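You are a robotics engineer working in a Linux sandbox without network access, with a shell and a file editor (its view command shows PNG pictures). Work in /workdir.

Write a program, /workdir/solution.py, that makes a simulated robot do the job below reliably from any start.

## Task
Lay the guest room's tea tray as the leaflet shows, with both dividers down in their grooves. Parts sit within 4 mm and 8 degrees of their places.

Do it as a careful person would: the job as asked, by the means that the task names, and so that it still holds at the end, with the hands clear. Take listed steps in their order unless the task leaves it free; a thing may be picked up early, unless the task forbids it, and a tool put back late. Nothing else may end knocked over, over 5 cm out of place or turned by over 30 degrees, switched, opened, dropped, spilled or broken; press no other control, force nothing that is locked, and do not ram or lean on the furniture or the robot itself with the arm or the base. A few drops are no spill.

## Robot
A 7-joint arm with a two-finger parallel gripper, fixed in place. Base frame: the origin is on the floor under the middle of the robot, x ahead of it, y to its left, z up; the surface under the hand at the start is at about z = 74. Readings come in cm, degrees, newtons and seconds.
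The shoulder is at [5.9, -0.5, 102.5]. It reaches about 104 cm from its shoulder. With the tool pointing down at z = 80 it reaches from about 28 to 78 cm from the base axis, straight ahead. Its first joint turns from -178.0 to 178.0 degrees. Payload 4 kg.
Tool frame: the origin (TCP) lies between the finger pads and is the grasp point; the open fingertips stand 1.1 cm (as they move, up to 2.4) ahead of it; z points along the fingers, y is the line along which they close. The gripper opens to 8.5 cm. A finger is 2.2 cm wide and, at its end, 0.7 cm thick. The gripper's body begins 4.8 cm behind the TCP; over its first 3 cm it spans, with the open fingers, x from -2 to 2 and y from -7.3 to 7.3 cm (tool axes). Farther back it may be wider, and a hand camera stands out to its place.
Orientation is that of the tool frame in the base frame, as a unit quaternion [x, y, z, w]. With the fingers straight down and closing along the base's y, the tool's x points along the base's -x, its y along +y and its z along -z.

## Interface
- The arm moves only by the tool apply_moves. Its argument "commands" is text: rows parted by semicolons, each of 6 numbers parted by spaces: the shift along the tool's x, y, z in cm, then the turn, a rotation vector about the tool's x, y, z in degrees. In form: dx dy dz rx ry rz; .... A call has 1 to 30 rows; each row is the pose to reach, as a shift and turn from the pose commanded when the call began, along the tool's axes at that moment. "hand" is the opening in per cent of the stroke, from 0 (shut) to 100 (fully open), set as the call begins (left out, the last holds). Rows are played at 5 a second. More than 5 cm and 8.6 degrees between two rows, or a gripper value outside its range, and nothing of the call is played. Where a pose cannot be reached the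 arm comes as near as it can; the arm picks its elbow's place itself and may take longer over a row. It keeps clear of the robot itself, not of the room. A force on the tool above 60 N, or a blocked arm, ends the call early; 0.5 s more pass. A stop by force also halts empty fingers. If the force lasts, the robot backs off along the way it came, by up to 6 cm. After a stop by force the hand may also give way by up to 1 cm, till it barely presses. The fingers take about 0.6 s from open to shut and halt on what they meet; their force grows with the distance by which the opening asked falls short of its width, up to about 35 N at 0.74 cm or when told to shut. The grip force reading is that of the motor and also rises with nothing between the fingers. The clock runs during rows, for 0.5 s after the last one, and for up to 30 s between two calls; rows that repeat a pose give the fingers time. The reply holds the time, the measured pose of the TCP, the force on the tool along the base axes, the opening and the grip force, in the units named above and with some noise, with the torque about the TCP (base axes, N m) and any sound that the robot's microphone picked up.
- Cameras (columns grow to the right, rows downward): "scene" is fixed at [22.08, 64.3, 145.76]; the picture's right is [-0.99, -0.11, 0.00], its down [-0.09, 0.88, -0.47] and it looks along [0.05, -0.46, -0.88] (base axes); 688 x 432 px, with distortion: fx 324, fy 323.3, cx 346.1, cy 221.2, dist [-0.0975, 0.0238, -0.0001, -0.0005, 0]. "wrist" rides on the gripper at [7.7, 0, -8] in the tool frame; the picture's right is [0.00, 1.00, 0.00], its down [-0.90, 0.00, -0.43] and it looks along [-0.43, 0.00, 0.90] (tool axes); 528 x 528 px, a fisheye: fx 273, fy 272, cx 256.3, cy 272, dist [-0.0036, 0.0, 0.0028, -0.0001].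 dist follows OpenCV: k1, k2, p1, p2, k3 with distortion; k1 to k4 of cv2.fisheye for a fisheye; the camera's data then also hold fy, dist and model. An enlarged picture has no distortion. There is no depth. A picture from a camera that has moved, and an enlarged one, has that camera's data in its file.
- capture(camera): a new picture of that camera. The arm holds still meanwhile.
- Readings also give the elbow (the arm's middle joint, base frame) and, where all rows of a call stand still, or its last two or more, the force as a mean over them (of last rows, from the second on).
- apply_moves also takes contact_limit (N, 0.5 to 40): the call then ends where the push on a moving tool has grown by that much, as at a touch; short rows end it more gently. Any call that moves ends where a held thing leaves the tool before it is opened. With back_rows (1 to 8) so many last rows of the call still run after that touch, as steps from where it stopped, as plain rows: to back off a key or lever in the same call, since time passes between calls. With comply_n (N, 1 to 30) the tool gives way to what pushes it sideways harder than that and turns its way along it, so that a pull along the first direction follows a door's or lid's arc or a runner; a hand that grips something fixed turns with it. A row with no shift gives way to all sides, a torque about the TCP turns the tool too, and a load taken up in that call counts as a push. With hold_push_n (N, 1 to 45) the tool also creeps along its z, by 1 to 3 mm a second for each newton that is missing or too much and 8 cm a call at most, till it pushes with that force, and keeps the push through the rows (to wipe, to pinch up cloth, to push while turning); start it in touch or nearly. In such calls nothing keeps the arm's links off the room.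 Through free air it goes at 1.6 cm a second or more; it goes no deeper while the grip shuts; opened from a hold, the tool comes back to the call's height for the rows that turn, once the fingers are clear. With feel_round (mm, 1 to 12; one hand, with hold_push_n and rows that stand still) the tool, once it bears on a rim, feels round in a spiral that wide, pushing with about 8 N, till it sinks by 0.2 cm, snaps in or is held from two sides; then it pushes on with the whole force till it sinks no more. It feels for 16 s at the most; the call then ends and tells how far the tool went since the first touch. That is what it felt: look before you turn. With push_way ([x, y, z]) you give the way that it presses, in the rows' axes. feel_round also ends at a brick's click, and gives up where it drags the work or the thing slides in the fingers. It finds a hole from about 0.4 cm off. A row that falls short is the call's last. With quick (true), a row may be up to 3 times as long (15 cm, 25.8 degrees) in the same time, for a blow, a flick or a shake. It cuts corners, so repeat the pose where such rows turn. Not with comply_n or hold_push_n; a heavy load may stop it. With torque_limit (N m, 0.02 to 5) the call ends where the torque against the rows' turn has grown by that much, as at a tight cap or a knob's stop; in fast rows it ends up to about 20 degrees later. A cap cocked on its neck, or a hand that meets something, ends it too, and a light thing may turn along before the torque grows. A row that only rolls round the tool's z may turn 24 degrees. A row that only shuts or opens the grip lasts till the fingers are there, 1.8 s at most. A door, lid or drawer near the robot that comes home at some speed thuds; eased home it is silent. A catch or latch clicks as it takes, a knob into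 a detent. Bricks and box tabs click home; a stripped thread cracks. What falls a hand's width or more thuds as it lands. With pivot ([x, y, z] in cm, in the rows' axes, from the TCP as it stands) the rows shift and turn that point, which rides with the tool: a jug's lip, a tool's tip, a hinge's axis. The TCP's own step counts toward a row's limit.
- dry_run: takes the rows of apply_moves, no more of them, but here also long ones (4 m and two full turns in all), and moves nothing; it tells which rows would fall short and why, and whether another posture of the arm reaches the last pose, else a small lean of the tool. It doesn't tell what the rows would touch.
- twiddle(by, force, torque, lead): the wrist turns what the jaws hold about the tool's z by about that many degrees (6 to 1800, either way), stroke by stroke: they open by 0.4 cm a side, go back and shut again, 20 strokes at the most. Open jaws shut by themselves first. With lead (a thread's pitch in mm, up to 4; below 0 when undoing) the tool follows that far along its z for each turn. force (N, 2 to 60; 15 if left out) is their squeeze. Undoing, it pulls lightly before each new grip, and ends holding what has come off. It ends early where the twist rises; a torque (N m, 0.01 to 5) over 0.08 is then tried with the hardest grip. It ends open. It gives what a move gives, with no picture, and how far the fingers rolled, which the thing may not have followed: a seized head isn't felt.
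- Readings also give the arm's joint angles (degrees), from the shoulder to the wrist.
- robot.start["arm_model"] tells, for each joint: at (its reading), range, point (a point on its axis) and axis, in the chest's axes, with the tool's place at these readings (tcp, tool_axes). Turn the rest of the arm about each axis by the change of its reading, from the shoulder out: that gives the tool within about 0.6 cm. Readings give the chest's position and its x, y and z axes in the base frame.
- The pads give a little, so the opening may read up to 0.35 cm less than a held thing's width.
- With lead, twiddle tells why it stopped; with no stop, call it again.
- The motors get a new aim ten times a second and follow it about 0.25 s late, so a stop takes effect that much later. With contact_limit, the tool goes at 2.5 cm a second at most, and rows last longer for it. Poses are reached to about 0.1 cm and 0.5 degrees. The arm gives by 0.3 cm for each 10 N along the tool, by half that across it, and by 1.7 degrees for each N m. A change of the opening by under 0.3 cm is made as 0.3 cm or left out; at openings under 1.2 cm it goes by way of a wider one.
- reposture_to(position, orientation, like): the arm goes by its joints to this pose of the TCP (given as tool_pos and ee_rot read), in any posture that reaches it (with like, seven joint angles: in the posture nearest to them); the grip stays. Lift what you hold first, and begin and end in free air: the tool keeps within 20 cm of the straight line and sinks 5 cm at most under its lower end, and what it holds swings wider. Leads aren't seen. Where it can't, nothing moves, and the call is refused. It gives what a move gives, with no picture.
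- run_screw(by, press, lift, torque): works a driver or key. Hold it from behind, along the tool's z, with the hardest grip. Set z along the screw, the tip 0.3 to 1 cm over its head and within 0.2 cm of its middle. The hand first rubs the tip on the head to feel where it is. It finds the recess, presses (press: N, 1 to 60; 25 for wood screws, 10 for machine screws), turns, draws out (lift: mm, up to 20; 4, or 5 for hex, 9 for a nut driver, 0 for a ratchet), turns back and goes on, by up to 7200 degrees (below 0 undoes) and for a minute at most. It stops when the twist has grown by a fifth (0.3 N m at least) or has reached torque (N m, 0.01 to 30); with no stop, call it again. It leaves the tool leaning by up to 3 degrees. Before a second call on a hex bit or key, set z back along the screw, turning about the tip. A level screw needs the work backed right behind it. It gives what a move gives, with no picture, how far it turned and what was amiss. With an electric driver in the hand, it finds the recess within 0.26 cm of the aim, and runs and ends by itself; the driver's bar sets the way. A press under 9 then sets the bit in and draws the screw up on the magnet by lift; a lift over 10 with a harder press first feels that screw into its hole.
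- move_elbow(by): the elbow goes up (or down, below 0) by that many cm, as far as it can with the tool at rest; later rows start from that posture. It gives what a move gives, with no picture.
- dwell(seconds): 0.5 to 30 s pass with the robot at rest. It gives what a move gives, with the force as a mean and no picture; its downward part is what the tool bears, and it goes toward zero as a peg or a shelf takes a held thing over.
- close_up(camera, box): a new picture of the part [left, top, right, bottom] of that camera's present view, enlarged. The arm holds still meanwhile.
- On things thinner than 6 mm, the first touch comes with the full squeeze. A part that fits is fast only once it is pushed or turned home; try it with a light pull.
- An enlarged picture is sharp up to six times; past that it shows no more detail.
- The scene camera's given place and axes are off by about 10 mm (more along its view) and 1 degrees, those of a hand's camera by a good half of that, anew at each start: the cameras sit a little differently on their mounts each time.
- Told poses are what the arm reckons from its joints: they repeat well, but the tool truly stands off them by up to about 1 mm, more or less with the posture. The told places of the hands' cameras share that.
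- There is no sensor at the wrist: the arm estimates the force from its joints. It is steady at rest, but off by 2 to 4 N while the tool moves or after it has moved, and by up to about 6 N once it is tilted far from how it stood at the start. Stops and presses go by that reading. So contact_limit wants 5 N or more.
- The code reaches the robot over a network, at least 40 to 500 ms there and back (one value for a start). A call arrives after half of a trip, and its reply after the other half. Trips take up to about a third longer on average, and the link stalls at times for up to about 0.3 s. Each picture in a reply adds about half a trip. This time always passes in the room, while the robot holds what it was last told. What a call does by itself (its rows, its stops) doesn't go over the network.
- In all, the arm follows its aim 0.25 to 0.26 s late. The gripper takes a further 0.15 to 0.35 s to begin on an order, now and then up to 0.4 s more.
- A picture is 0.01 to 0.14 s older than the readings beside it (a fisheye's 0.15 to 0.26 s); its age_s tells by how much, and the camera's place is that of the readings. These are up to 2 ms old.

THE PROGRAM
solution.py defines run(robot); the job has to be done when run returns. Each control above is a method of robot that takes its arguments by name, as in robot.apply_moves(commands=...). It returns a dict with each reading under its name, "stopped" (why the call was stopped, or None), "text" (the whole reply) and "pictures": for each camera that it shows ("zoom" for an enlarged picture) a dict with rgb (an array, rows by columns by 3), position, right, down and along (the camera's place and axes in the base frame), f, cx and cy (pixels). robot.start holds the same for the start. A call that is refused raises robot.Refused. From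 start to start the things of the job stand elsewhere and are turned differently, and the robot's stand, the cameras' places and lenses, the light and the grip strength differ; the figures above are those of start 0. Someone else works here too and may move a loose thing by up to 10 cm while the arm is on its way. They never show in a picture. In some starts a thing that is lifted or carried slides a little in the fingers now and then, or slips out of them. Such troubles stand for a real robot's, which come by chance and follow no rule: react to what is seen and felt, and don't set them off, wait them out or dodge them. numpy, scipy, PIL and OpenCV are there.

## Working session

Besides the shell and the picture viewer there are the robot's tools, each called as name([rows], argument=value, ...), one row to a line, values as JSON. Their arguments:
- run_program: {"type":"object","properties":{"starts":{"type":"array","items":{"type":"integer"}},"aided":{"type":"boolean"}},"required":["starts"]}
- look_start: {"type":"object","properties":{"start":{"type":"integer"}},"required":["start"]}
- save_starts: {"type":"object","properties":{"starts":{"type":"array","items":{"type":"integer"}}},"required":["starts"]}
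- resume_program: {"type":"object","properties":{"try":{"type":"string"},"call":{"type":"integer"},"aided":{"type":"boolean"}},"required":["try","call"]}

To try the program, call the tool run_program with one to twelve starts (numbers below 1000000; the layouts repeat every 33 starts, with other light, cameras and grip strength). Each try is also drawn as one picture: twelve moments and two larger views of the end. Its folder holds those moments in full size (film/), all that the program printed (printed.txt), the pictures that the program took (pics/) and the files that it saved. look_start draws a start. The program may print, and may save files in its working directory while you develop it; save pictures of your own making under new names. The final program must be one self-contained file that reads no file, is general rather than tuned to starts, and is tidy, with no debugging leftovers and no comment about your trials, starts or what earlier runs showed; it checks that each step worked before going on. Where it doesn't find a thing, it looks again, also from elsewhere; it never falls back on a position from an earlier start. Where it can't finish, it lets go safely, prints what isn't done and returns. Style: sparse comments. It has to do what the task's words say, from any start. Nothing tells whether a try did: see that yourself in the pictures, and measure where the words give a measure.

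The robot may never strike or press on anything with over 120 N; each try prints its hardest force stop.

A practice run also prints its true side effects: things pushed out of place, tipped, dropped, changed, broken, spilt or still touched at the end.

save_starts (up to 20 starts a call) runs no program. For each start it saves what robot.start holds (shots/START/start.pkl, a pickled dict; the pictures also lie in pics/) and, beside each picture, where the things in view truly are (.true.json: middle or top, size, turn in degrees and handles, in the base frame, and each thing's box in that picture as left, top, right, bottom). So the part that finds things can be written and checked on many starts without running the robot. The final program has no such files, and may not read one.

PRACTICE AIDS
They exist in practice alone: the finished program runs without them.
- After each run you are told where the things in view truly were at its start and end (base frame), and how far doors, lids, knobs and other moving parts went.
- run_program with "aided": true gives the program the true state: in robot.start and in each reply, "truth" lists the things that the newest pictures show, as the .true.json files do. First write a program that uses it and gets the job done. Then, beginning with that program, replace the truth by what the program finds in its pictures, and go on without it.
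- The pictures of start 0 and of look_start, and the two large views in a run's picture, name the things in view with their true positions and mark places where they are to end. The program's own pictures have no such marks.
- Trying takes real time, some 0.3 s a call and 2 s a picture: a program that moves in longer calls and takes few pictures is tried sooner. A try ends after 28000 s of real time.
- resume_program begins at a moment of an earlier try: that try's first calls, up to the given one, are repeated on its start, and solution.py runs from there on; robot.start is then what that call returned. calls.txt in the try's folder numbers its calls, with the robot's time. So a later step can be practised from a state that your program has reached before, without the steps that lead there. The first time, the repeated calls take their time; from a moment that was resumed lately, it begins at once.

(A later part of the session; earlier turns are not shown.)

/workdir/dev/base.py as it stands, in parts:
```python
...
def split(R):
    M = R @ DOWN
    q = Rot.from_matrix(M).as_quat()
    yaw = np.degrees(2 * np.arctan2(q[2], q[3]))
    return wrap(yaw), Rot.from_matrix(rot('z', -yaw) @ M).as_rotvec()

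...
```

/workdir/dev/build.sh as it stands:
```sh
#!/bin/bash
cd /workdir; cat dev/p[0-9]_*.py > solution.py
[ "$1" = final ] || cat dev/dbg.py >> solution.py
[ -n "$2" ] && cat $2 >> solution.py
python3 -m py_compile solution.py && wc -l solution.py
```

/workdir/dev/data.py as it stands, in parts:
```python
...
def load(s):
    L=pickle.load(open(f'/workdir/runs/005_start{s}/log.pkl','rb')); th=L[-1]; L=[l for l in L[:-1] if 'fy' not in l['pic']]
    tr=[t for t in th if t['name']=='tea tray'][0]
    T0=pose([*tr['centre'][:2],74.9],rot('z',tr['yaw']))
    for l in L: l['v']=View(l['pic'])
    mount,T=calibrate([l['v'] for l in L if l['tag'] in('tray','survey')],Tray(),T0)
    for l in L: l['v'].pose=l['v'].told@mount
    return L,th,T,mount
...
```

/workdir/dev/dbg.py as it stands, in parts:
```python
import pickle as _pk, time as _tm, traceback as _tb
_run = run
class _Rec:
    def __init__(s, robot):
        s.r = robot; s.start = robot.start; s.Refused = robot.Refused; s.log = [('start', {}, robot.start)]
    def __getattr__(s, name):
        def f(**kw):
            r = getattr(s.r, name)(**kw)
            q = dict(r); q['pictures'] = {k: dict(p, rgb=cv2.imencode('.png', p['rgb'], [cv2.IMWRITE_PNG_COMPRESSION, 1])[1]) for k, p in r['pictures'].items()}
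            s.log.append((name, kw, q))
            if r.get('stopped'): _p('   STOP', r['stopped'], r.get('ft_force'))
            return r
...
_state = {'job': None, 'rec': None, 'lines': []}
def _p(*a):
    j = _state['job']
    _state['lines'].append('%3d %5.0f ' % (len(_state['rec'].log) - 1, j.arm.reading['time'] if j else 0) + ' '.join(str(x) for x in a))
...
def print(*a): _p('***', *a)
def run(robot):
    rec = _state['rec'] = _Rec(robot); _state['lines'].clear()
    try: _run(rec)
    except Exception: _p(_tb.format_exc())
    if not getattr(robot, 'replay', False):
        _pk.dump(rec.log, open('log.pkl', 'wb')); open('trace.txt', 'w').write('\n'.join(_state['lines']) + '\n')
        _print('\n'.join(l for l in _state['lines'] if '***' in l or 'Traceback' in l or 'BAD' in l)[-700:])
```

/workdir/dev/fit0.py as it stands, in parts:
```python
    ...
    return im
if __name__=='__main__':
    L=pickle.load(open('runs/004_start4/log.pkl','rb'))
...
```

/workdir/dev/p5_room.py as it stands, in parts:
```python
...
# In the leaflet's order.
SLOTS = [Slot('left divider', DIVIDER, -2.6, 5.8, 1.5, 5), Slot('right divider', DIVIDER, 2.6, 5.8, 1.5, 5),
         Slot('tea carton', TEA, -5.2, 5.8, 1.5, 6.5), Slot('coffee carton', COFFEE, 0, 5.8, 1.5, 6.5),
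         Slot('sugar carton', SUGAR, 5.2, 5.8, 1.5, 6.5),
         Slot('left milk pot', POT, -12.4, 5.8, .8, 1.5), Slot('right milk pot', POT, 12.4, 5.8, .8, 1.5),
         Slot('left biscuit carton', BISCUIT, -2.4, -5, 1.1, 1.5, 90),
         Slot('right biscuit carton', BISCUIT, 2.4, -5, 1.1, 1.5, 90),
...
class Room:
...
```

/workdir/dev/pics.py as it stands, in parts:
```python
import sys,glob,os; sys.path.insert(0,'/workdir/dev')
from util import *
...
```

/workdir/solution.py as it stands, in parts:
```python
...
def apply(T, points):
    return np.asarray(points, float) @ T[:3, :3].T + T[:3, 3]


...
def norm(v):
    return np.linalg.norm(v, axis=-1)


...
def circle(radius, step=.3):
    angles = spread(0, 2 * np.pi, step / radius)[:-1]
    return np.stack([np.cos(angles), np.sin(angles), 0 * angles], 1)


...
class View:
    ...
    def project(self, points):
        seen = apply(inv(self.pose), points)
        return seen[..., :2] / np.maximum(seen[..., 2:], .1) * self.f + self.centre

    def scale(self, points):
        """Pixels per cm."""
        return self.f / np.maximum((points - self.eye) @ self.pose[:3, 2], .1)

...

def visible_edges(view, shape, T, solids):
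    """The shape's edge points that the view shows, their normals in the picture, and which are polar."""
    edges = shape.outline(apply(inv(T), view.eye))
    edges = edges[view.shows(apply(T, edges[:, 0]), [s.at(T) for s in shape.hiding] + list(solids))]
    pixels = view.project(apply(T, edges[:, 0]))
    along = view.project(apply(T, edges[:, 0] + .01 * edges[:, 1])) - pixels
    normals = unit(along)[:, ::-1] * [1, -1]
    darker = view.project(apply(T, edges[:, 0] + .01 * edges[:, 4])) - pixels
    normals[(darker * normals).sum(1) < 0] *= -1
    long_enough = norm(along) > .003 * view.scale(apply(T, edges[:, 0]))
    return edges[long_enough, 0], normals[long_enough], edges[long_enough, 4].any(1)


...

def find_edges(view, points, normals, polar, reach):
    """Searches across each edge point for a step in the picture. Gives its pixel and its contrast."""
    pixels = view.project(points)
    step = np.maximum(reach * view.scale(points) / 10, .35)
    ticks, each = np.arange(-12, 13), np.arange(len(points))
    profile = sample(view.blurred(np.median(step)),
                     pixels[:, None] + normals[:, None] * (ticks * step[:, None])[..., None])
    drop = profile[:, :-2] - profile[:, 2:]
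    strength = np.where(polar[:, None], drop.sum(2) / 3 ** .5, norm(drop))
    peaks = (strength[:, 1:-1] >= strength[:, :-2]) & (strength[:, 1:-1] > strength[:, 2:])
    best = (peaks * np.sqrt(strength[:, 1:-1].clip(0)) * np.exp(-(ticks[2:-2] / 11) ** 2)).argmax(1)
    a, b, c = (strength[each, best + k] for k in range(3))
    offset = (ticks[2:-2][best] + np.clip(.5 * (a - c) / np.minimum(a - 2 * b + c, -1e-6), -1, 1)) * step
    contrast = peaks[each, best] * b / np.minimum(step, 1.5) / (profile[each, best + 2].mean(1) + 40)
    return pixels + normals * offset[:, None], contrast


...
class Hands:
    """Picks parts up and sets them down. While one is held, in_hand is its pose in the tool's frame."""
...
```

View /tmp/a.png

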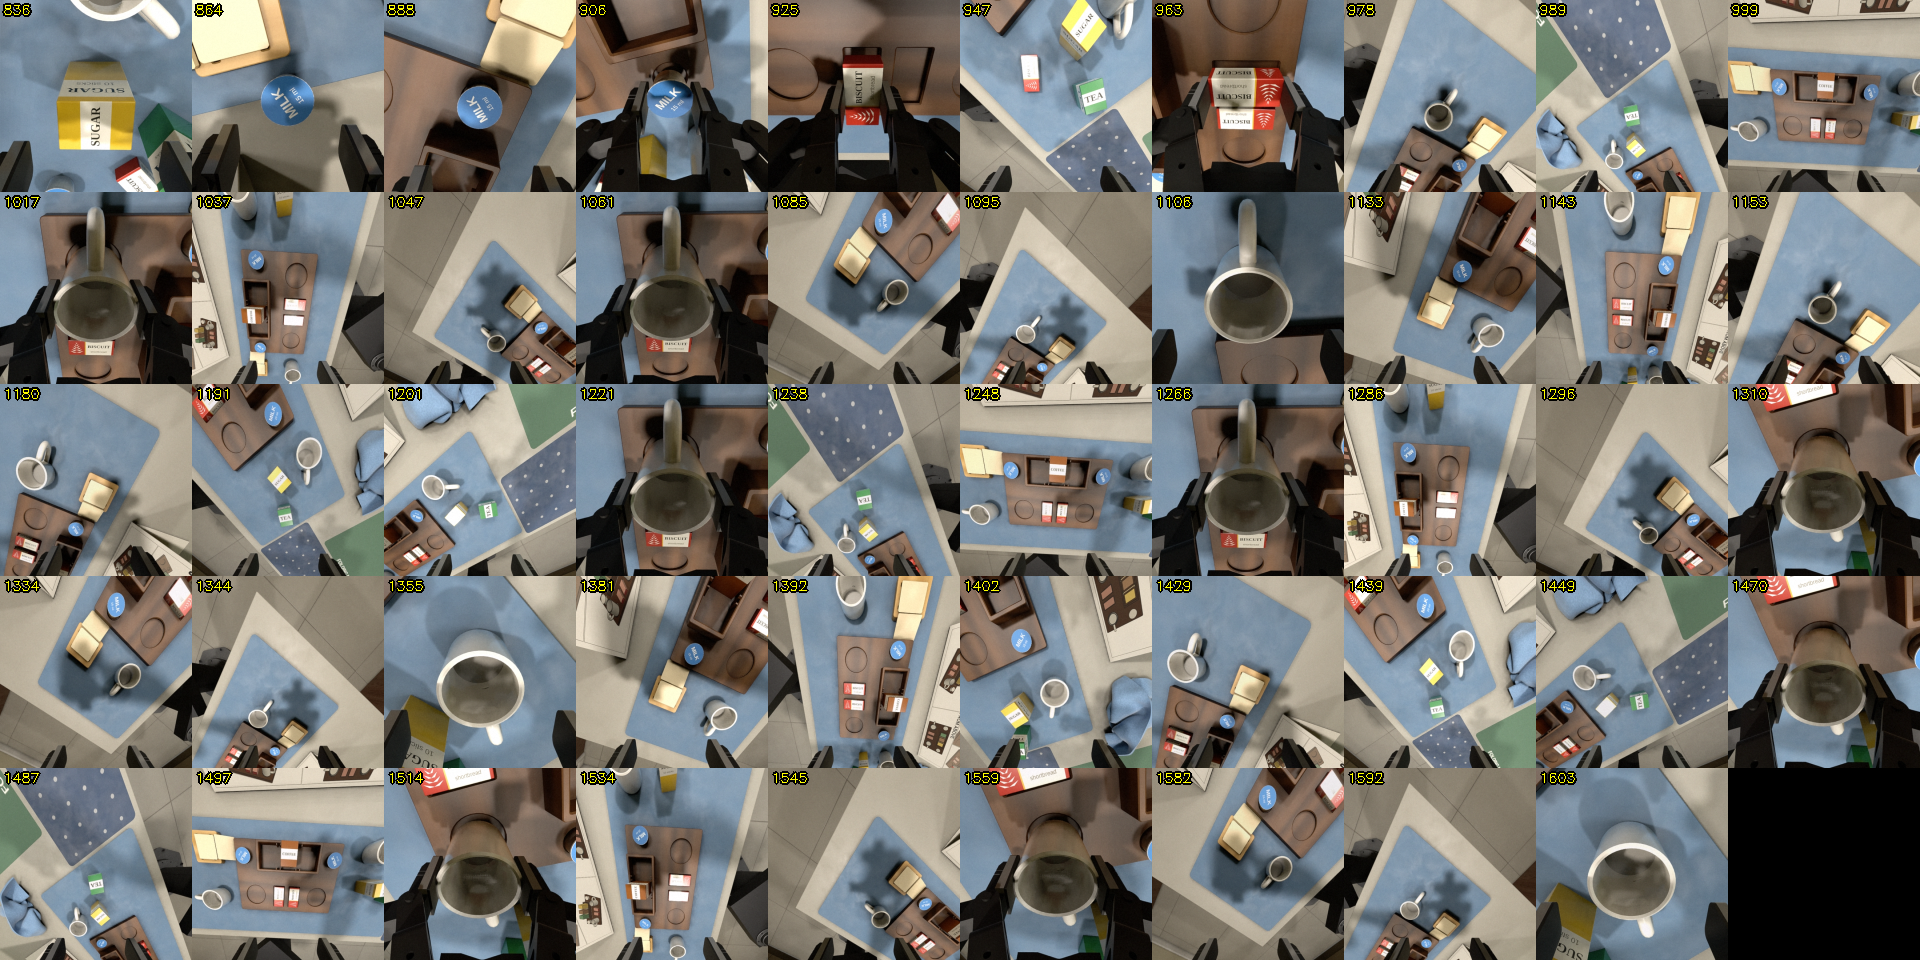

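```bash
cd /workdir; python3 - <<'E'
s=open('dev/dbg.py').read()
s=s.replace("if not getattr(robot, 'replay', False):","if type(robot).__name__ != 'Replay':")
s=s.replace("        def f(**kw):\n","        def f(**kw):\n            if _state['job'] and _state['job'].arm.reading['time'] > _CAP: raise _Over()\n")
s=s.replace("_run = run\n","_run = run\n_CAP = 800\nclass _Over(BaseException): pass\n")
s=s.replace("    except Exception: _p(_tb.format_exc())","    except _Over: _p('*** time cap')\n    except Exception: _p(_tb.format_exc())")
open('dev/dbg.py','w').write(s)
s=open('dev/p5_room.py').read()
s=s.replace("5.8, 1.5, 5)","5.8, 2, 5)").replace("5.8, 1.5, 6.5)","5.8, 2, 7)").replace("-5, 1.1, 1.5, 90)","-5, 1, 1.5, 90)")
open('dev/p5_room.py','w').write(s)
E
cat > dev/x1.py <<'E'
_CAP = 190
_lower = Hands.lower
Hands.lower = lambda s, g, p: _lower(s, g, p) * 0
_missing = Room.missing
def _some(s):
    k = int(round(_state['rec'].start['tool_pos'][2] * 100)) % 3
    keep = [SLOTS[i] for i in ((0, 1, 3, 2), (9, 10, 5, 7), (0, 1, 9, 10))[k]]
    return [x for x in keep if x in _missing(s)]
Room.missing = _some
E
dev/build.sh dev dev/x1.py; cat > dev/replay.py <<'E'
import sys,pickle,cv2,numpy as np,os
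sys.path.insert(0,'/workdir/dev')
class End(BaseException): pass
class Replay:
    class Refused(Exception): pass
    def __init__(s,run,until=10**9):
        s.log=pickle.load(open(f'/workdir/runs/{run}/log.pkl','rb')); s.start=s.log[0][2]; s.k=0; s.until=until
    def __getattr__(s,name):
        def f(**kw):
            s.k+=1
            if s.k>=len(s.log) or s.k>s.until: raise End()
            n,a,r=s.log[s.k]
            if n!=name: print('DIVERGED at',s.k,n,name); raise End()
            return dict(r,pictures={k:dict(p,rgb=cv2.imdecode(p['rgb'],1)) for k,p in r['pictures'].items()})
        return f
def replay(run,until=10**9,src=None):
    g={'__name__':'sol'}; exec(compile(open(src or f'/workdir/runs/{run}/solution.py').read(),'sol','exec'),g)
    try: g['run'](Replay(run,until))
    except End: pass
    return g
def overlay(g,v,items,solids=(),gamma=.7):
    im=(255*(v.image/255)**gamma).astype(np.uint8).copy()
    for sh,T in items:
        P,n,pol=g['visible_edges'](v,sh,T,solids)
        if len(P)<1: continue
        f,c=g['find_edges'](v,g['apply'](T,P),n,pol,.25); q=v.project(g['apply'](T,P))
        ok=np.clip(c/.06-.3,0,1)*np.exp(-(np.linalg.norm(f-q,axis=1)/v.scale(T[:3,3])/(.08+1.2/v.scale(T[:3,3])))**2)
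        for a,o in zip(q,ok): cv2.circle(im,tuple(int(x) for x in np.round(a*4)),6,(0,255,0) if o>.5 else (255,0,255),-1,cv2.LINE_AA,2)
    return im
E
cat > /tmp/fake.py <<'E'
import sys; sys.path.insert(0,'/workdir/dev')
import pickle,json,glob,os,numpy as np
from PIL import Image
from replay import *
from scipy.spatial.transform import Rotation as Ro
# dry check of the wrapper: perfect arm, pictures from an earlier run in order
class Fake:
    class Refused(Exception): pass
    def __init__(s):
        s.start=pickle.load(open('/workdir/shots/0/start.pkl','rb')); s.r=dict(s.start,pictures={})
        s.F=sorted(glob.glob('/workdir/runs/007_start0/pics/*_zoom.png'),key=lambda f:int(os.path.basename(f).split('_')[0]))
    def close_up(s,**k):
        f=s.F.pop(0); return dict(stopped=None,pictures={'zoom':dict(json.load(open(f[:-3]+'json')),rgb=np.array(Image.open(f).convert('RGB')))})
    def apply_moves(s,commands,hand=None,**k):
        v=np.array(commands.split(';')[-1].split(),float); R=Ro.from_quat(s.r['ee_rot'])
        s.r=dict(s.r,tool_pos=s.r['tool_pos']+R.apply(v[:3]),ee_rot=(R*Ro.from_rotvec(v[3:],degrees=True)).as_quat(),time=s.r['time']+8)
        if hand is not None: s.r.update(opening=hand*.085,gripper_force=20*(hand<65))
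        return s.r
os.chdir('/tmp'); g={}; exec(open('/workdir/solution.py').read(),g); g['run'](Fake())
E
python3 /tmp/fake.py; cut -c1-200 /tmp/trace.txt | head -30
```

```text
1498 solution.py
 27   128 *** left cup: the cup is no longer there
 32   152 *** left cup: the cup cannot be taken where it lies
 35   168 *** left cup: the cup cannot be taken where it lies
 38   184 *** left cup: something has been moved
 39   192 *** time cap
 22   104  search rack [-22.54 7.50 -0.01 | -0.0 -0.0 179.9] 0.83 0.91 0.5s
 22   104  search divider [-20.74 7.41 3.02 | 0.1 -0.2 179.8] 0.89 0.64 0.0s
 22   104  search divider [-24.34 7.55 3.03 | -0.6 -0.1 -180.0] 0.92 0.70 0.0s
 22   104  search tea carton [32.09 -4.17 4.40 | 0.0 0.0 67.9] 0.89 0.96 0.5s
 22   104  search coffee carton [-34.01 -1.73 4.40 | -0.0 -0.0 175.0] 0.91 0.96 0.6s
 22   104  search sugar carton [24.68 -1.07 4.40 | 0.0 0.0 102.1] 0.92 0.99 0.6s
 22   104  search milk pot [-24.89 14.81 0.32 | 5.3 -5.4 44.9] 0.89 0.85 0.6s
 22   104  search milk pot [23.12 -14.05 1.25 | -0.0 0.0 45.0] 0.80 0.86 0.6s
 22   104  search biscuit carton [32.08 -11.42 0.90 | 0.0 -0.0 139.3] 0.92 0.84 0.7s
 22   104  search biscuit carton [-34.38 6.94 0.90 | 0.0 0.0 104.9] 0.89 0.81 0.7s
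 22   104  search cup [23.66 8.30 3.13 | 0.5 0.2 -30.1] 0.92 1.00 0.8s
 22   104  search cup [-21.44 -5.97 3.15 | -0.6 -0.6 175.4] 0.91 0.91 0.8s
 22   104 setup [37.61 34.72 74.90 | 0.0 -0.0 -45.1] mount [-0.22 0.23 0.14 | 0.2 -0.4 -0.0] board [-0.04 -2.47 -0.00 | 0.0 0.0 -0.1] rack [-22.54 7.50 -0.01 | -0.0 -0.0 179.9]
 24   112  plan cup cost 1 w 5.7 gap 0.90 lean 0 0 twist 55 74 to [-9.80 -4.80 3.90 | 0.0 0.0 180.0] 0.0s
 27   128  refit cup None 0.00/0
 27   128 *** left cup: the cup is no longer there
 30   144  search cup [-4.16 2.53 4.63 | -95.0 21.2 85.8] 0.48 0.91 1.0s
 32   152  plan none 0.0s
 32   152  plan none 2.6s
 32   152 *** left cup: the cup cannot be taken where it lies
 35   168  plan none 0.0s
 35   168  plan none 2.6s
 35   168 *** left cup: the cup cannot be taken where it lies
 38   184  refit cup None 0.36/190
 38   184 *** left cup: something has been moved
 39   192 *** time cap
```

run_program(starts=[0,1,2,3,4,6,10,12,13])

```text
start 0: the program ran to its end; ended at 191 s after 100 calls; force stops 0; side effects: none; picture: runs/008_start0/film.png
truly, at the start (base frame, cm): divider middle [25.6, 57.1, 78.0], turned -45.0 degrees; small cup middle [16.9, 47.0, 78.1], turned 130.0 degrees; milk pot middle [30.0, 62.4, 76.2], turned -114.0 degrees; biscuit carton middle [18.1, 63.8, 75.8], turned 60.0 degrees; divider middle [28.1, 54.6, 78.0], turned -45.0 degrees; small cup middle [60.5, 22.0, 78.1], turned -75.0 degrees; milk pot middle [43.9, 8.4, 76.2], turned 64.0 degrees; biscuit carton middle [52.0, 4.0, 75.8], turned 94.0 degrees; tea stick carton middle [57.2, 9.1, 79.3], turned 23.0 degrees; coffee stick carton middle [12.2, 57.5, 79.3], turned -50.0 degrees; sugar stick carton middle [54.2, 16.5, 79.3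], turned 57.0 degrees; tea tray middle [37.5, 34.6, 77.4], turned -45.0 degrees; blue work board middle [35.7, 32.9, 75.4], turned -45.0 degrees
truly, at the end (base frame, cm): divider middle [25.6, 57.1, 78.0], turned -45.0 degrees; small cup middle [25.9, 39.5, 79.2], turned 135.0 degrees; milk pot middle [30.0, 62.4, 76.2], turned -114.0 degrees; biscuit carton middle [18.1, 63.8, 75.8], turned 60.0 degrees; divider middle [28.1, 54.6, 78.0], turned -45.0 degrees; small cup middle [60.5, 22.0, 78.1], turned -75.0 degrees; milk pot middle [43.9, 8.4, 76.2], turned 64.0 degrees; biscuit carton middle [52.0, 4.0, 75.8], turned 94.0 degrees; tea stick carton middle [57.2, 9.1, 79.3], turned 23.0 degrees; coffee stick carton middle [12.2, 57.5, 79.3], turned -50.0 degrees; sugar stick carton middle [54.2, 16.5, 79.3], turned 57.0 degrees; blue work board middle [35.7, 32.9, 75.4], turned -45.0 degrees; tea tray middle [37.5, 34.7, 77.4], turned -45.0 degrees; tea tray leaflet middle [60.0, 55.2, 87.3], turned -41.0 degrees
 36    71  INSPECT left cup BAD [-0.08 0.01 0.42 | -0.1 0.3 -0.1] 0.85/367 tray [0.02 0.01 0.01 | -0.0 0.0 0.0] 0.88/269
 55   105  INSPECT left cup BAD [-0.05 0.03 0.38 | -1.8 0.7 0.9] 0.83/363 tray [-0.01 -0.05 0.00 | -0.0 0.0 0.1] 0.85/288
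 74   140  INSPECT left cup BAD [-0.03 0.06 0.40 | 0.9 0.1 -0.5] 0.84/345 tray [-0.03 -0.03 0.01 | -0.0 0.0 0.1] 0.84/310
 93   174  INSPECT left cup BAD [0.00 0.12 0.41 | 1.5 0.4 -0.8] 0.85/329 tray [-0.03 -0.03 0.01 | -0.0 0.0 0.1] 0.87/296
100   191 *** time cap

start 1: the program ran to its end; ended at 193 s after 99 calls; force stops 0; side effects: none; picture: runs/008_start1/film.png
truly, at the start (base frame, cm): divider middle [29.1, 60.7, 78.0], turned -45.0 degrees; small cup middle [21.3, 53.1, 78.1], turned -58.0 degrees; milk pot middle [36.8, 61.9, 76.2], turned -37.0 degrees; biscuit carton middle [24.8, 28.4, 75.8], turned 176.0 degrees; divider middle [31.7, 58.1, 78.0], turned -45.0 degrees; small cup middle [64.1, 25.6, 78.1], turned -75.0 degrees; milk pot middle [45.6, 10.5, 76.2], turned -37.0 degrees; biscuit carton middle [54.9, 5.2, 75.8], turned -170.0 degrees; tea stick carton middle [60.6, 12.1, 79.3], turned 69.0 degrees; coffee stick carton middle [11.2, 46.7, 79.3], turned 84.0 degrees; sugar stick carton middle [66.9, 14.6, 79.3], turned -37.0 degrees; tea tray middle [41.0, 38.2, 77.4], turned -45.0 degrees; blue work board middle [39.2, 36.4, 75.4], turned -45.0 degrees
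truly, at the end (base frame, cm): divider middle [47.0, 40.4, 79.4], turned -45.0 degrees; small cup middle [21.3, 53.1, 78.1], turned -58.0 degrees; milk pot middle [36.8, 61.9, 76.2], turned -37.0 degrees; biscuit carton middle [24.8, 28.4, 75.8], turned 176.0 degrees; divider middle [43.3, 44.2, 79.4], turned -45.0 degrees; small cup middle [64.1, 25.6, 78.1], turned -75.0 degrees; milk pot middle [45.6, 10.5, 76.2], turned -37.0 degrees; biscuit carton middle [54.9, 5.2, 75.8], turned -170.0 degrees; tea stick carton middle [60.6, 12.1, 79.3], turned 69.0 degrees; coffee stick carton middle [45.1, 42.3, 81.3], turned 135.0 degrees; sugar stick carton middle [66.9, 14.6, 79.3], turned -37.0 degrees; towel middle [84.2, 28.6, 76.4], its own corners [[88.5, 38.7, 74.3], [93.5, 28.6, 74.3], [85.7, 16.3, 76.9], [78.0, 36.6, 74.5]], 24% lying open; tea tray middle [41.0, 38.2, 77.4], turned -45.0 degrees; blue work board middle [39.2, 36.4, 75.4], turned -45.0 degrees
 99   192 *** time cap

start 2: the program ran to its end; ended at 191 s after 86 calls; force stops 0; side effects: tea tea is still touched; picture: runs/008_start2/film.png
truly, at the start (base frame, cm): divider middle [29.1, 53.6, 78.0], turned -45.0 degrees; small cup middle [9.3, 39.6, 78.1], turned 10.0 degrees; milk pot middle [15.6, 60.5, 76.2], turned 70.0 degrees; biscuit carton middle [10.4, 56.7, 75.6], turned -45.0 degrees; divider middle [31.7, 51.1, 78.0], turned -45.0 degrees; small cup middle [65.8, 21.9, 78.1], turned -37.0 degrees; milk pot middle [45.3, 2.8, 76.2], turned -86.0 degrees; biscuit carton middle [53.7, 0.7, 75.8], turned 58.0 degrees; tea stick carton middle [59.2, 9.7, 79.3], turned -13.0 degrees; coffee stick carton middle [24.3, 62.3, 79.3], turned -156.0 degrees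; sugar stick carton middle [65.3, 6.7, 79.3], turned -62.0 degrees; tea tray middle [41.0, 31.1, 77.4], turned -45.0 degrees; blue work board middle [39.2, 29.3, 75.4], turned -45.0 degrees; tea tray leaflet middle [57.3, 54.9, 87.3], turned -46.0 degrees
truly, at the end (base frame, cm): divider middle [47.0, 33.4, 79.4], turned -45.0 degrees; small cup middle [9.3, 39.6, 78.1], turned 10.0 degrees; milk pot middle [15.6, 60.5, 76.2], turned 70.0 degrees; biscuit carton middle [10.4, 56.7, 75.6], turned -45.0 degrees; divider middle [43.2, 37.0, 79.4], turned -45.0 degrees; small cup middle [65.8, 21.9, 78.1], turned -37.0 degrees; milk pot middle [45.3, 2.8, 76.2], turned -86.0 degrees; biscuit carton middle [53.7, 0.7, 75.8], turned 58.0 degrees; tea stick carton middle [59.2, 9.7, 79.3], turned -13.0 degrees; coffee stick carton middle [45.2, 35.1, 81.3], turned 135.0 degrees; sugar stick carton middle [65.3, 6.7, 79.3], turned -62.0 degrees; towel middle [84.2, 21.5, 76.4], its own corners [[88.5, 31.7, 74.3], [93.5, 21.5, 74.3], [85.7, 9.2, 76.9], [78.0, 29.5, 74.5]], 24% lying open; tea tray middle [41.0, 31.1, 77.4], turned -45.0 degrees; blue work board middle [39.2, 29.3, 75.4], turned -45.0 degrees; tea tray leaflet middle [57.3, 54.9, 87.3], turned -46.0 degrees
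 86   191 *** time cap

start 3: the program ran to its end; ended at 192 s after 116 calls; force stops 0; side effects: none; picture: runs/008_start3/film.png
truly, at the start (base frame, cm): divider middle [29.1, 60.7, 78.0], turned -45.0 degrees; small cup middle [14.0, 43.0, 78.1], turned -45.0 degrees; milk pot middle [17.8, 68.4, 76.2], turned -31.0 degrees; biscuit carton middle [23.5, 47.9, 75.8], turned 17.0 degrees; divider middle [31.7, 58.1, 78.0], turned -45.0 degrees; small cup middle [68.6, 18.8, 78.1], turned 113.0 degrees; milk pot middle [46.3, 13.8, 76.2], turned -45.0 degrees; biscuit carton middle [50.1, 8.2, 75.8], turned 7.0 degrees; tea stick carton middle [62.6, 12.1, 79.3], turned 84.0 degrees; coffee stick carton middle [16.4, 61.0, 79.3], turned 67.0 degrees; sugar stick carton middle [55.9, 17.3, 79.3], turned -119.0 degrees
truly, at the end (base frame, cm): divider middle [29.1, 60.7, 78.0], turned -45.0 degrees; small cup middle [29.3, 42.9, 79.2], turned 135.0 degrees; milk pot middle [17.8, 68.4, 76.2], turned -31.0 degrees; biscuit carton middle [23.5, 47.9, 75.8], turned 17.0 degrees; divider middle [31.7, 58.1, 78.0], turned -45.0 degrees; small cup middle [68.6, 18.8, 78.1], turned 113.0 degrees; milk pot middle [46.3, 13.8, 76.2], turned -45.0 degrees; biscuit carton middle [50.1, 8.2, 75.8], turned 7.0 degrees; tea stick carton middle [62.6, 12.1, 79.3], turned 84.0 degrees; coffee stick carton middle [16.4, 61.0, 79.3], turned 67.0 degrees; sugar stick carton middle [55.9, 17.3, 79.3], turned -119.0 degrees; tea tray middle [41.0, 38.2, 77.4], turned -45.0 degrees; blue work board middle [39.2, 36.4, 75.4], turned -45.0 degrees; tea tray leaflet middle [63.8, 60.6, 87.3], turned -37.0 degrees
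 39    71  INSPECT left cup BAD [0.02 -0.08 0.45 | -0.0 -0.7 0.3] 0.86/366 tray [-0.14 0.05 0.01 | -0.0 0.0 -0.0] 0.81/271
 58    97  INSPECT left cup BAD [0.02 0.07 0.43 | -0.4 -0.0 -0.4] 0.84/374 tray [0.01 -0.01 0.01 | -0.0 0.0 0.1] 0.87/276
 77   128  INSPECT left cup BAD [0.04 -0.02 0.45 | -0.1 -0.4 0.0] 0.87/373 tray [-0.01 -0.00 0.01 | -0.0 0.0 0.0] 0.85/275
 96   158  INSPECT left cup BAD [-0.02 0.10 0.44 | -0.8 0.2 0.7] 0.85/375 tray [0.02 -0.01 0.01 | -0.0 0.0 0.0] 0.87/269
115   188  INSPECT left cup BAD [-0.06 0.06 0.46 | -1.0 0.1 -0.0] 0.85/376 tray [0.04 -0.03 0.01 | -0.0 0.0 0.0] 0.84/272
116   192 *** time cap

start 4: the program ran to its end; ended at 191 s after 81 calls; force stops 0; side effects: none; picture: runs/008_start4/film.png
truly, at the start (base frame, cm): divider middle [32.7, 50.1, 78.0], turned -45.0 degrees; small cup middle [38.0, 8.3, 78.1], turned 101.0 degrees; milk pot middle [6.8, 46.9, 75.7], turned -151.0 degrees; biscuit carton middle [16.1, 38.0, 75.8], turned 54.0 degrees; divider middle [35.2, 47.5, 78.0], turned -45.0 degrees; small cup middle [72.7, 13.9, 78.1], turned 40.0 degrees; milk pot middle [50.5, 0.7, 76.2], turned 157.0 degrees; biscuit carton middle [57.9, -3.9, 75.8], turned -127.0 degrees; tea stick carton middle [62.6, 3.1, 79.3], turned 27.0 degrees; coffee stick carton middle [26.2, 39.2, 79.3], turned 107.0 degrees; sugar stick carton middle [56.9, 9.5, 79.3], turned -39.0 degrees; tea tray middle [44.5, 27.6, 77.4], turned -45.0 degrees; blue work board middle [42.8, 25.8, 75.4], turned -45.0 degrees
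truly, at the end (base frame, cm): divider middle [50.5, 29.8, 79.4], turned -45.0 degrees; small cup middle [32.9, 32.3, 79.2], turned 135.0 degrees; milk pot middle [6.8, 46.9, 75.7], turned -151.0 degrees; biscuit carton middle [16.1, 38.0, 75.8], turned 54.0 degrees; divider middle [46.8, 33.5, 79.4], turned -45.0 degrees; small cup middle [72.7, 13.9, 78.1], turned 40.0 degrees; milk pot middle [50.5, 0.7, 76.2], turned 157.0 degrees; biscuit carton middle [57.9, -3.9, 75.8], turned -127.0 degrees; tea stick carton middle [62.7, 3.1, 79.3], turned 27.0 degrees; coffee stick carton middle [26.2, 39.2, 79.3], turned 107.0 degrees; blue work board middle [42.8, 25.8, 75.4], turned -45.0 degrees; tea tray middle [44.5, 27.6, 77.4], turned -45.0 degrees; tea tray leaflet middle [59.7, 53.2, 87.3], turned -39.0 degrees
 74   172  INSPECT left cup BAD [-0.11 0.22 0.41 | 1.0 -1.3 -0.5] 0.80/388 tray [0.09 -0.07 0.01 | -0.0 0.0 0.2] 0.83/288
 81   190 *** time cap

start 6: the program ran to its end; ended at 192 s after 90 calls; force stops 0; side effects: tea cup is still touched; picture: runs/008_start6/film.png
truly, at the start (base frame, cm): divider middle [36.2, 53.6, 78.0], turned -45.0 degrees; small cup middle [15.9, 41.4, 78.1], turned -25.0 degrees; milk pot middle [28.5, 29.8, 76.2], turned 169.0 degrees; biscuit carton middle [39.5, 61.7, 75.6], turned -155.0 degrees; divider middle [38.7, 51.1, 78.0], turned -45.0 degrees; small cup middle [74.7, 15.8, 78.1], turned 155.0 degrees; milk pot middle [53.4, 6.7, 76.2], turned -45.0 degrees; biscuit carton middle [57.8, 1.6, 75.8], turned 1.0 degrees; tea stick carton middle [65.3, 6.7, 79.3], turned 117.0 degrees; coffee stick carton middle [19.7, 56.2, 79.3], turned -130.0 degrees; sugar stick carton middle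 [58.6, 11.2, 79.3], turned -62.0 degrees; blue work board middle [46.3, 29.3, 75.4], turned -45.0 degrees; tea tray middle [48.1, 31.1, 77.4], turned -45.0 degrees
truly, at the end (base frame, cm): divider middle [36.2, 53.6, 78.0], turned -45.0 degrees; small cup middle [36.3, 36.0, 80.3], turned 135.0 degrees; milk pot middle [28.5, 29.8, 76.2], turned 169.0 degrees; biscuit carton middle [39.5, 61.7, 75.6], turned -155.0 degrees; divider middle [38.7, 51.1, 78.0], turned -45.0 degrees; small cup middle [74.7, 15.8, 78.1], turned 155.0 degrees; tea stick carton middle [65.3, 6.7, 79.3], turned 117.0 degrees; coffee stick carton middle [19.7, 56.2, 79.3], turned -130.0 degrees; sugar stick carton middle [58.6, 11.2, 79.3], turned -63.0 degrees; blue work board middle [46.3, 29.3, 75.4], turned -45.0 degrees; tea tray middle [48.1, 31.1, 77.4], turned -45.0 degrees; tea tray leaflet middle [72.0, 50.0, 87.3], turned -36.0 degrees
 41    94  INSPECT left cup BAD [0.08 0.03 0.44 | 0.2 -1.0 1.6] 0.83/343 tray [0.00 -0.05 0.01 | -0.0 0.0 0.0] 0.77/292
 60   133  INSPECT left cup BAD [0.16 -0.08 0.53 | 0.1 -0.5 1.4] 0.84/356 tray [-0.05 -0.00 0.00 | -0.0 0.0 -0.1] 0.71/290
 79   167  INSPECT left cup BAD [-0.04 -0.10 0.51 | -0.4 -0.1 0.6] 0.86/361 tray [0.02 0.00 0.01 | -0.0 0.0 -0.0] 0.76/290
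 90   192 *** time cap

start 10: the program ran to its end; ended at 191 s after 111 calls; force stops 0; side effects: tea cup is still touched; picture: runs/008_start10/film.png
truly, at the start (base frame, cm): divider middle [46.8, 57.1, 78.0], turned -45.0 degrees; small cup middle [32.6, 41.4, 78.1], turned -13.0 degrees; milk pot middle [41.9, 28.7, 76.2], turned -128.0 degrees; biscuit carton middle [25.0, 55.9, 75.8], turned -127.0 degrees; divider middle [49.4, 54.6, 78.0], turned -45.0 degrees; small cup middle [88.3, 17.0, 78.1], turned -108.0 degrees; milk pot middle [66.6, 10.6, 76.2], turned 22.0 degrees; biscuit carton middle [74.9, 4.3, 75.8], turned -7.0 degrees; tea stick carton middle [78.3, 12.4, 79.3], turned -72.0 degrees; coffee stick carton middle [42.1, 48.4, 79.3], turned 149.0 degrees; sugar stick carton middle [71.1, 16.6, 79.3], turned -39.0 degrees; blue work board middle [56.9, 32.9, 75.4], turned -45.0 degrees; tea tray middle [58.7, 34.6, 77.4], turned -45.0 degrees
truly, at the end (base frame, cm): divider middle [46.8, 57.1, 78.0], turned -45.0 degrees; small cup middle [47.0, 39.5, 80.3], turned 135.0 degrees; milk pot middle [41.9, 28.7, 76.2], turned -128.0 degrees; biscuit carton middle [25.0, 55.9, 75.8], turned -127.0 degrees; divider middle [49.4, 54.6, 78.0], turned -45.0 degrees; small cup middle [88.3, 17.0, 78.1], turned -108.0 degrees; milk pot middle [66.6, 10.6, 76.2], turned 22.0 degrees; biscuit carton middle [74.9, 4.3, 75.8], turned -7.0 degrees; coffee stick carton middle [42.1, 48.4, 79.3], turned 149.0 degrees; blue work board middle [56.9, 32.9, 75.4], turned -45.0 degrees; tea tray middle [58.7, 34.7, 77.4], turned -45.0 degrees; tea tray leaflet middle [77.4, 60.6, 87.3], turned -38.0 degrees
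 39    71  INSPECT left cup BAD [0.23 -0.32 0.38 | -2.2 -0.5 0.3] 0.79/378 tray [-0.28 0.14 0.00 | 0.0 0.0 -0.0] 0.75/304
 59    99  INSPECT left cup BAD [-0.00 -0.18 0.38 | -1.7 -0.4 0.7] 0.81/374 tray [0.01 0.03 0.00 | -0.0 0.0 0.0] 0.73/300
 79   131  INSPECT left cup BAD [0.06 -0.13 0.38 | -0.1 -1.3 0.2] 0.81/349 tray [0.04 0.11 -0.00 | 0.0 -0.0 -0.2] 0.80/261
 99   167  INSPECT left cup BAD [-0.03 -0.13 0.36 | 0.7 -1.0 0.3] 0.79/345 tray [0.03 0.14 -0.00 | 0.0 -0.0 -0.3] 0.77/270
111   191 *** time cap

start 12: the program ran to its end; ended at 182 s after 94 calls; force stops 0; side effects: none; picture: runs/008_start12/film.png
truly, at the start (base frame, cm): divider middle [36.2, 67.7, 78.0], turned -45.0 degrees; small cup middle [35.6, 33.0, 78.1], turned -34.0 degrees; milk pot middle [23.3, 60.3, 76.2], turned 63.0 degrees; biscuit carton middle [8.1, 61.8, 75.6], turned 18.0 degrees; divider middle [38.8, 65.2, 78.0], turned -45.0 degrees; small cup middle [71.1, 32.6, 78.1], turned -75.0 degrees; milk pot middle [58.6, 20.3, 76.2], turned -131.0 degrees; biscuit carton middle [59.8, 9.6, 75.8], turned 162.0 degrees; tea stick carton middle [54.4, 15.3, 79.3], turned 121.0 degrees; coffee stick carton middle [18.6, 48.6, 79.3], turned 104.0 degrees; sugar stick carton middle [64.8, 25.0, 79.3], turned -53.0 degrees; tea tray middle [48.1, 45.3, 77.4], turned -45.0 degrees; blue work board middle [46.3, 43.5, 75.4], turned -45.0 degrees
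truly, at the end (base frame, cm): divider middle [54.0, 47.5, 79.4], turned -45.0 degrees; small cup middle [35.6, 33.0, 78.1], turned -34.0 degrees; milk pot middle [23.3, 60.3, 76.2], turned 63.0 degrees; biscuit carton middle [8.1, 61.8, 75.6], turned 18.0 degrees; divider middle [50.3, 51.2, 79.4], turned -45.0 degrees; small cup middle [71.1, 32.6, 78.1], turned -75.0 degrees; milk pot middle [58.6, 20.3, 76.2], turned -131.0 degrees; biscuit carton middle [59.8, 9.6, 75.8], turned 162.0 degrees; tea stick carton middle [48.6, 53.0, 81.3], turned 135.0 degrees; coffee stick carton middle [52.1, 49.3, 81.3], turned 135.0 degrees; sugar stick carton middle [64.8, 25.0, 79.3], turned -53.0 degrees; tea tray middle [48.1, 45.3, 77.4], turned -45.0 degrees; blue work board middle [46.3, 43.5, 75.4], turned -45.0 degrees; tea tray leaflet middle [62.3, 74.0, 87.3], turned -53.0 degrees
 94   182 *** The tray is laid.

start 13: the program ran to its end; ended at 193 s after 110 calls; force stops 0; side effects: none; picture: runs/008_start13/film.png
truly, at the start (base frame, cm): divider middle [39.7, 57.1, 78.0], turned -45.0 degrees; small cup middle [24.3, 44.3, 78.1], turned 32.0 degrees; milk pot middle [22.8, 57.4, 76.2], turned 126.0 degrees; biscuit carton middle [15.2, 54.4, 75.6], turned -96.0 degrees; divider middle [42.3, 54.6, 78.0], turned -45.0 degrees; small cup middle [77.5, 19.8, 78.1], turned -87.0 degrees; milk pot middle [56.9, 10.3, 76.2], turned -45.0 degrees; biscuit carton middle [61.9, 2.5, 75.8], turned -102.0 degrees; tea stick carton middle [70.7, 4.7, 79.3], turned 15.0 degrees; coffee stick carton middle [33.7, 51.8, 79.3], turned -136.0 degrees; sugar stick carton middle [64.0, 16.6, 79.3], turned -39.0 degrees; blue work board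 middle [49.9, 32.9, 75.4], turned -45.0 degrees; tea tray middle [51.6, 34.6, 77.4], turned -45.0 degrees
truly, at the end (base frame, cm): divider middle [57.8, 37.1, 80.6], turned -45.0 degrees; small cup middle [24.3, 44.3, 78.1], turned 32.0 degrees; milk pot middle [22.8, 57.4, 76.2], turned 126.0 degrees; biscuit carton middle [15.2, 54.4, 75.6], turned -96.0 degrees; divider middle [53.9, 40.6, 79.4], turned -45.0 degrees; small cup middle [77.5, 19.8, 78.1], turned -87.0 degrees; milk pot middle [56.9, 10.3, 76.2], turned -45.0 degrees; biscuit carton middle [61.9, 2.5, 75.8], turned -102.0 degrees; tea stick carton middle [70.7, 4.7, 79.3], turned 15.0 degrees; coffee stick carton middle [33.7, 51.8, 79.3], turned -136.0 degrees; sugar stick carton middle [64.0, 16.6, 79.3], turned -39.0 degrees; blue work board middle [49.9, 32.9, 75.4], turned -45.0 degrees; tea tray middle [51.7, 34.7, 77.4], turned -45.0 degrees
 56   107  INSPECT right divider BAD [-0.02 0.29 2.39 | 0.4 3.4 178.5] 0.53/114 tray [-0.08 0.13 0.00 | -0.0 -0.0 -0.1] 0.90/483
 61   118 *** right divider: the divider is no longer there
 76   150 *** right divider: the divider was not caught
 82   157 *** right divider: the divider is no longer there
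 90   167 *** right divider: the divider is no longer there
 98   176 *** right divider: the divider is no longer there
106   186 *** right divider: the divider is no longer there
110   193 *** time cap
```

```bash
cd /workdir; cut -c1-170 runs/008_start1/trace.txt | tail -n +14; echo; cut -c1-170 runs/008_start13/trace.txt | tail -n +14 | head -40
```

```text
 29    62  search sugar carton [34.98 1.92 4.40 | -0.0 0.0 -172.3] 0.96 0.50 1.0s
 29    62 setup [41.01 38.16 74.89 | -0.0 -0.0 -45.6] mount [0.03 -0.10 0.03 | 0.1 -0.1 -0.1] board [0.04 -2.44 -0.00 | -0.0 0.0 0.4] rack [-22.48 7.27 -0.00 | -0.0 0.0 1
 31    69  plan divider cost 8 w 5.6 gap 0.90 lean 0 0 twist 68 85 to [-2.60 5.80 4.50 | 0.0 0.0 180.0] 0.0s
 34    72  refit divider [-20.74 7.54 2.96 | -0.5 -1.3 -180.0] 0.84/56
 37    78  picked open 5.6 force 17.1 inhand [-0.02 0.00 0.01 | 0.1 0.1 0.0]
 39    82  inhand [-0.09 0.06 -0.01 | 0.8 1.4 0.3] 0.88/70 0.0s
 41    83  inhand [-0.11 -0.02 0.05 | 0.9 1.3 0.1] 0.88/70 0.0s
 42    85  lined [-0.06 -0.01 -0.06 | 0.5 0.2 -0.0] tray [0.02 0.23 0.01 | -0.0 -0.0 -0.0] 0.86/291
 44    88    STOP stopped in row 12: the force on the tool changed by as much as was asked; the commanded pose now lies on the row's line, as far along as the tool got [-
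 44    91  lowered -0.09 [0.04 -0.05 -0.09 | -0.3 0.1 0.1] [-0.9, 0.7, -1.2]
 50   100  INSPECT left divider OK [-0.11 0.30 0.16 | -1.7 0.5 -179.9] 0.91/107 tray [-0.10 0.19 -0.01 | -0.0 -0.0 -0.1] 0.85/563
 52   103  plan divider cost 8 w 5.6 gap 0.90 lean 0 0 twist 66 90 to [2.60 5.80 4.50 | 0.0 0.0 180.0] 0.0s
 55   111  refit divider [-24.24 7.45 3.04 | 0.3 0.6 179.8] 0.86/56
 58   116  picked open 5.6 force 18.0 inhand [0.04 0.00 -0.02 | 0.3 -0.1 -0.2]
 60   121  inhand [-0.01 0.00 -0.04 | 0.2 -0.4 -0.1] 0.90/71 0.1s
 62   122  inhand [0.03 0.02 -0.05 | 0.5 -0.5 -0.3] 0.90/70 0.1s
 63   124  lined [-0.02 -0.00 0.09 | -0.2 -0.2 -0.3] tray [0.04 0.18 0.00 | -0.0 -0.0 -0.1] 0.84/203
 65   127    STOP stopped in row 12: the force on the tool changed by as much as was asked; the commanded pose now lies on the row's line, as far along as the tool got [1
 65   130  lowered -0.08 [-0.00 0.02 -0.08 | 0.0 0.3 0.3] [1.3, -0.5, -1.2]
 71   139  INSPECT right divider OK [0.01 0.09 0.01 | 1.8 0.4 179.5] 0.85/115 tray [-0.03 0.19 -0.00 | -0.0 -0.0 -0.1] 0.90/575
 73   144  plan coffee carton cost 4 w 4.6 gap 0.90 lean 0 0 twist -0 88 to [-0.00 5.80 6.40 | 0.0 0.0 180.0] 0.0s
 76   150  refit coffee carton [-27.16 -15.02 4.40 | 0.0 -0.0 129.1] 0.90/175
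 79   155  picked open 4.55 force 5.8 inhand [-0.02 0.00 -0.04 | 0.2 0.2 0.3]
 81   160  inhand [-0.15 0.04 -0.42 | 0.1 -0.0 -0.5] 0.94/157 0.1s
 83   162  inhand [-0.13 0.02 -0.41 | 0.3 0.9 -0.4] 0.91/157 0.1s
 84   164  lined [-0.04 0.01 0.06 | 0.4 0.2 0.4] tray [-0.20 0.31 0.00 | -0.0 -0.0 -0.2] 0.89/210
 86   168    STOP stopped in row 14: the force on the tool changed by as much as was asked; the commanded pose now lies on the row's line, as far along as the tool got [1
 86   171  lowered -0.29 [0.12 -0.08 -0.29 | -0.3 -0.2 -0.1] [1.1, 2.0, -2.5]
 92   180  INSPECT coffee carton OK [-0.24 0.38 -0.05 | -0.2 1.2 179.8] 0.87/213 tray [-0.32 0.32 0.00 | -0.0 -0.0 -0.1] 0.90/658
 94   184  plan tea carton cost 1 w 4.6 gap 0.90 lean 0 0 twist 54 82 to [-5.20 5.80 6.40 | 0.0 0.0 180.0] 0.0s
 97   188  refit tea carton [32.33 -4.19 4.40 | 0.0 -0.0 113.6] 0.92/174
 99   192 *** time cap

 19    38  plan divider cost 29 w 5.6 gap 0.90 lean 7 7 twist 82 99 to [-2.60 5.80 4.50 | 0.0 0.0 180.0] 0.1s
 22    46  refit divider [-20.69 7.58 2.97 | 0.0 0.7 179.5] 0.78/45
 25    51  picked open 5.62 force 19.3 inhand [0.05 0.00 -0.04 | 0.1 0.1 0.3]
 27    55  inhand [0.09 0.05 -0.01 | 0.2 -0.6 0.5] 0.89/71 0.0s
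 28    57  lined [-0.04 0.02 -0.04 | 0.1 0.1 0.2] tray [-0.04 0.06 0.00 | -0.0 -0.0 -0.2] 0.83/304
 30    60    STOP stopped in row 12: the force on the tool changed by as much as was asked; the commanded pose now lies on the row's line, as far along as the tool got [1
 30    63  lowered -0.11 [0.03 -0.00 -0.11 | -0.1 -0.1 -0.2] [1.2, -0.5, 1.5]
 36    72  INSPECT left divider OK [-0.10 0.03 0.10 | 0.3 0.4 179.4] 0.90/104 tray [-0.06 0.07 0.01 | -0.0 0.0 -0.2] 0.94/563
 38    76  plan divider cost 41 w 0.4 gap 0.90 lean 0 0 twist -15 9 to [2.60 5.80 4.50 | 0.0 0.0 180.0] 0.1s
 41    82  refit divider [-24.44 7.59 2.56 | 0.1 -0.4 180.0] 0.84/34
 44    87  picked open 0.4 force 25.6 inhand [0.00 -0.01 -0.02 | 0.0 0.1 -0.3]
 46    92  inhand [0.07 0.18 0.06 | -1.3 0.1 -1.1] 0.87/36 0.0s
 48    94  inhand [0.03 0.33 0.16 | -1.0 0.3 -1.3] 0.87/36 0.0s
 49    95  lined [0.03 0.02 0.04 | 0.2 0.3 0.2] tray [-0.10 0.12 -0.00 | 0.0 -0.0 -0.2] 0.78/277
 50    95    STOP stopped in row 7: the force on the tool changed by as much as was asked; the commanded pose now lies on the row's line, as far along as the tool got [-0
 50    98  lowered 2.51 [-0.04 -0.02 2.51 | 0.2 0.3 0.2] [-0.2, 0.1, 0.4]
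 56   107  INSPECT right divider BAD [-0.02 0.29 2.39 | 0.4 3.4 178.5] 0.53/114 tray [-0.08 0.13 0.00 | -0.0 -0.0 -0.1] 0.90/483
 58   109  plan divider cost 11 w 5.6 gap 0.90 lean 7 0 twist 93 99 to [2.60 5.80 4.50 | 0.0 0.0 180.0] 0.0s
 61   118  refit divider None 0.39/80
 61   118 *** right divider: the divider is no longer there
 64   122  search divider None False 0.5s
 66   129  search divider [2.65 5.80 4.71 | 0.2 -0.6 0.1] 0.54 0.19 0.0s
 68   131  plan divider cost 10 w 5.6 gap 0.90 lean 4 0 twist 93 99 to [2.60 5.80 4.50 | 0.0 0.0 0.0] 0.0s
 71   139  refit divider [2.53 6.23 4.93 | 3.0 -4.7 -4.3] 0.47/74
 75   144    STOP stopped in row 1: the held thing left the tool; the commanded pose is now the measured one [-3.2, -3.9, 9.4]
 76   150 *** right divider: the divider was not caught
 79   154  plan divider cost 11 w 5.6 gap 0.90 lean 6 0 twist 91 99 to [2.60 5.80 4.50 | 0.0 0.0 0.0] 0.0s
 82   157  refit divider None 0.36/75
 82   157 *** right divider: the divider is no longer there
 85   161  search divider [2.63 5.80 4.55 | 0.1 -0.1 -0.3] 0.53 0.24 0.0s
 87   163  plan divider cost 7 w 5.6 gap 0.90 lean 0 0 twist 98 99 to [2.60 5.80 4.50 | 0.0 0.0 0.0] 0.0s
 90   167  refit divider None 0.38/73
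 90   167 *** right divider: the divider is no longer there
 93   171  search divider [2.68 5.80 4.62 | 0.2 0.0 -0.9] 0.55 0.25 0.0s
 95   173  plan divider cost 8 w 5.6 gap 0.90 lean 1 0 twist 96 99 to [2.60 5.80 4.50 | 0.0 0.0 0.0] 0.0s
 98   176  refit divider None 0.37/78
 98   176 *** right divider: the divider is no longer there
101   180  search divider [2.62 5.80 4.54 | 0.2 0.1 -1.0] 0.56 0.28 0.0s
103   182  plan divider cost 8 w 5.6 gap 0.90 lean 1 0 twist 96 99 to [2.60 5.80 4.50 | 0.0 0.0 0.0] 0.0s
106   186  refit divider None 0.39/80
```

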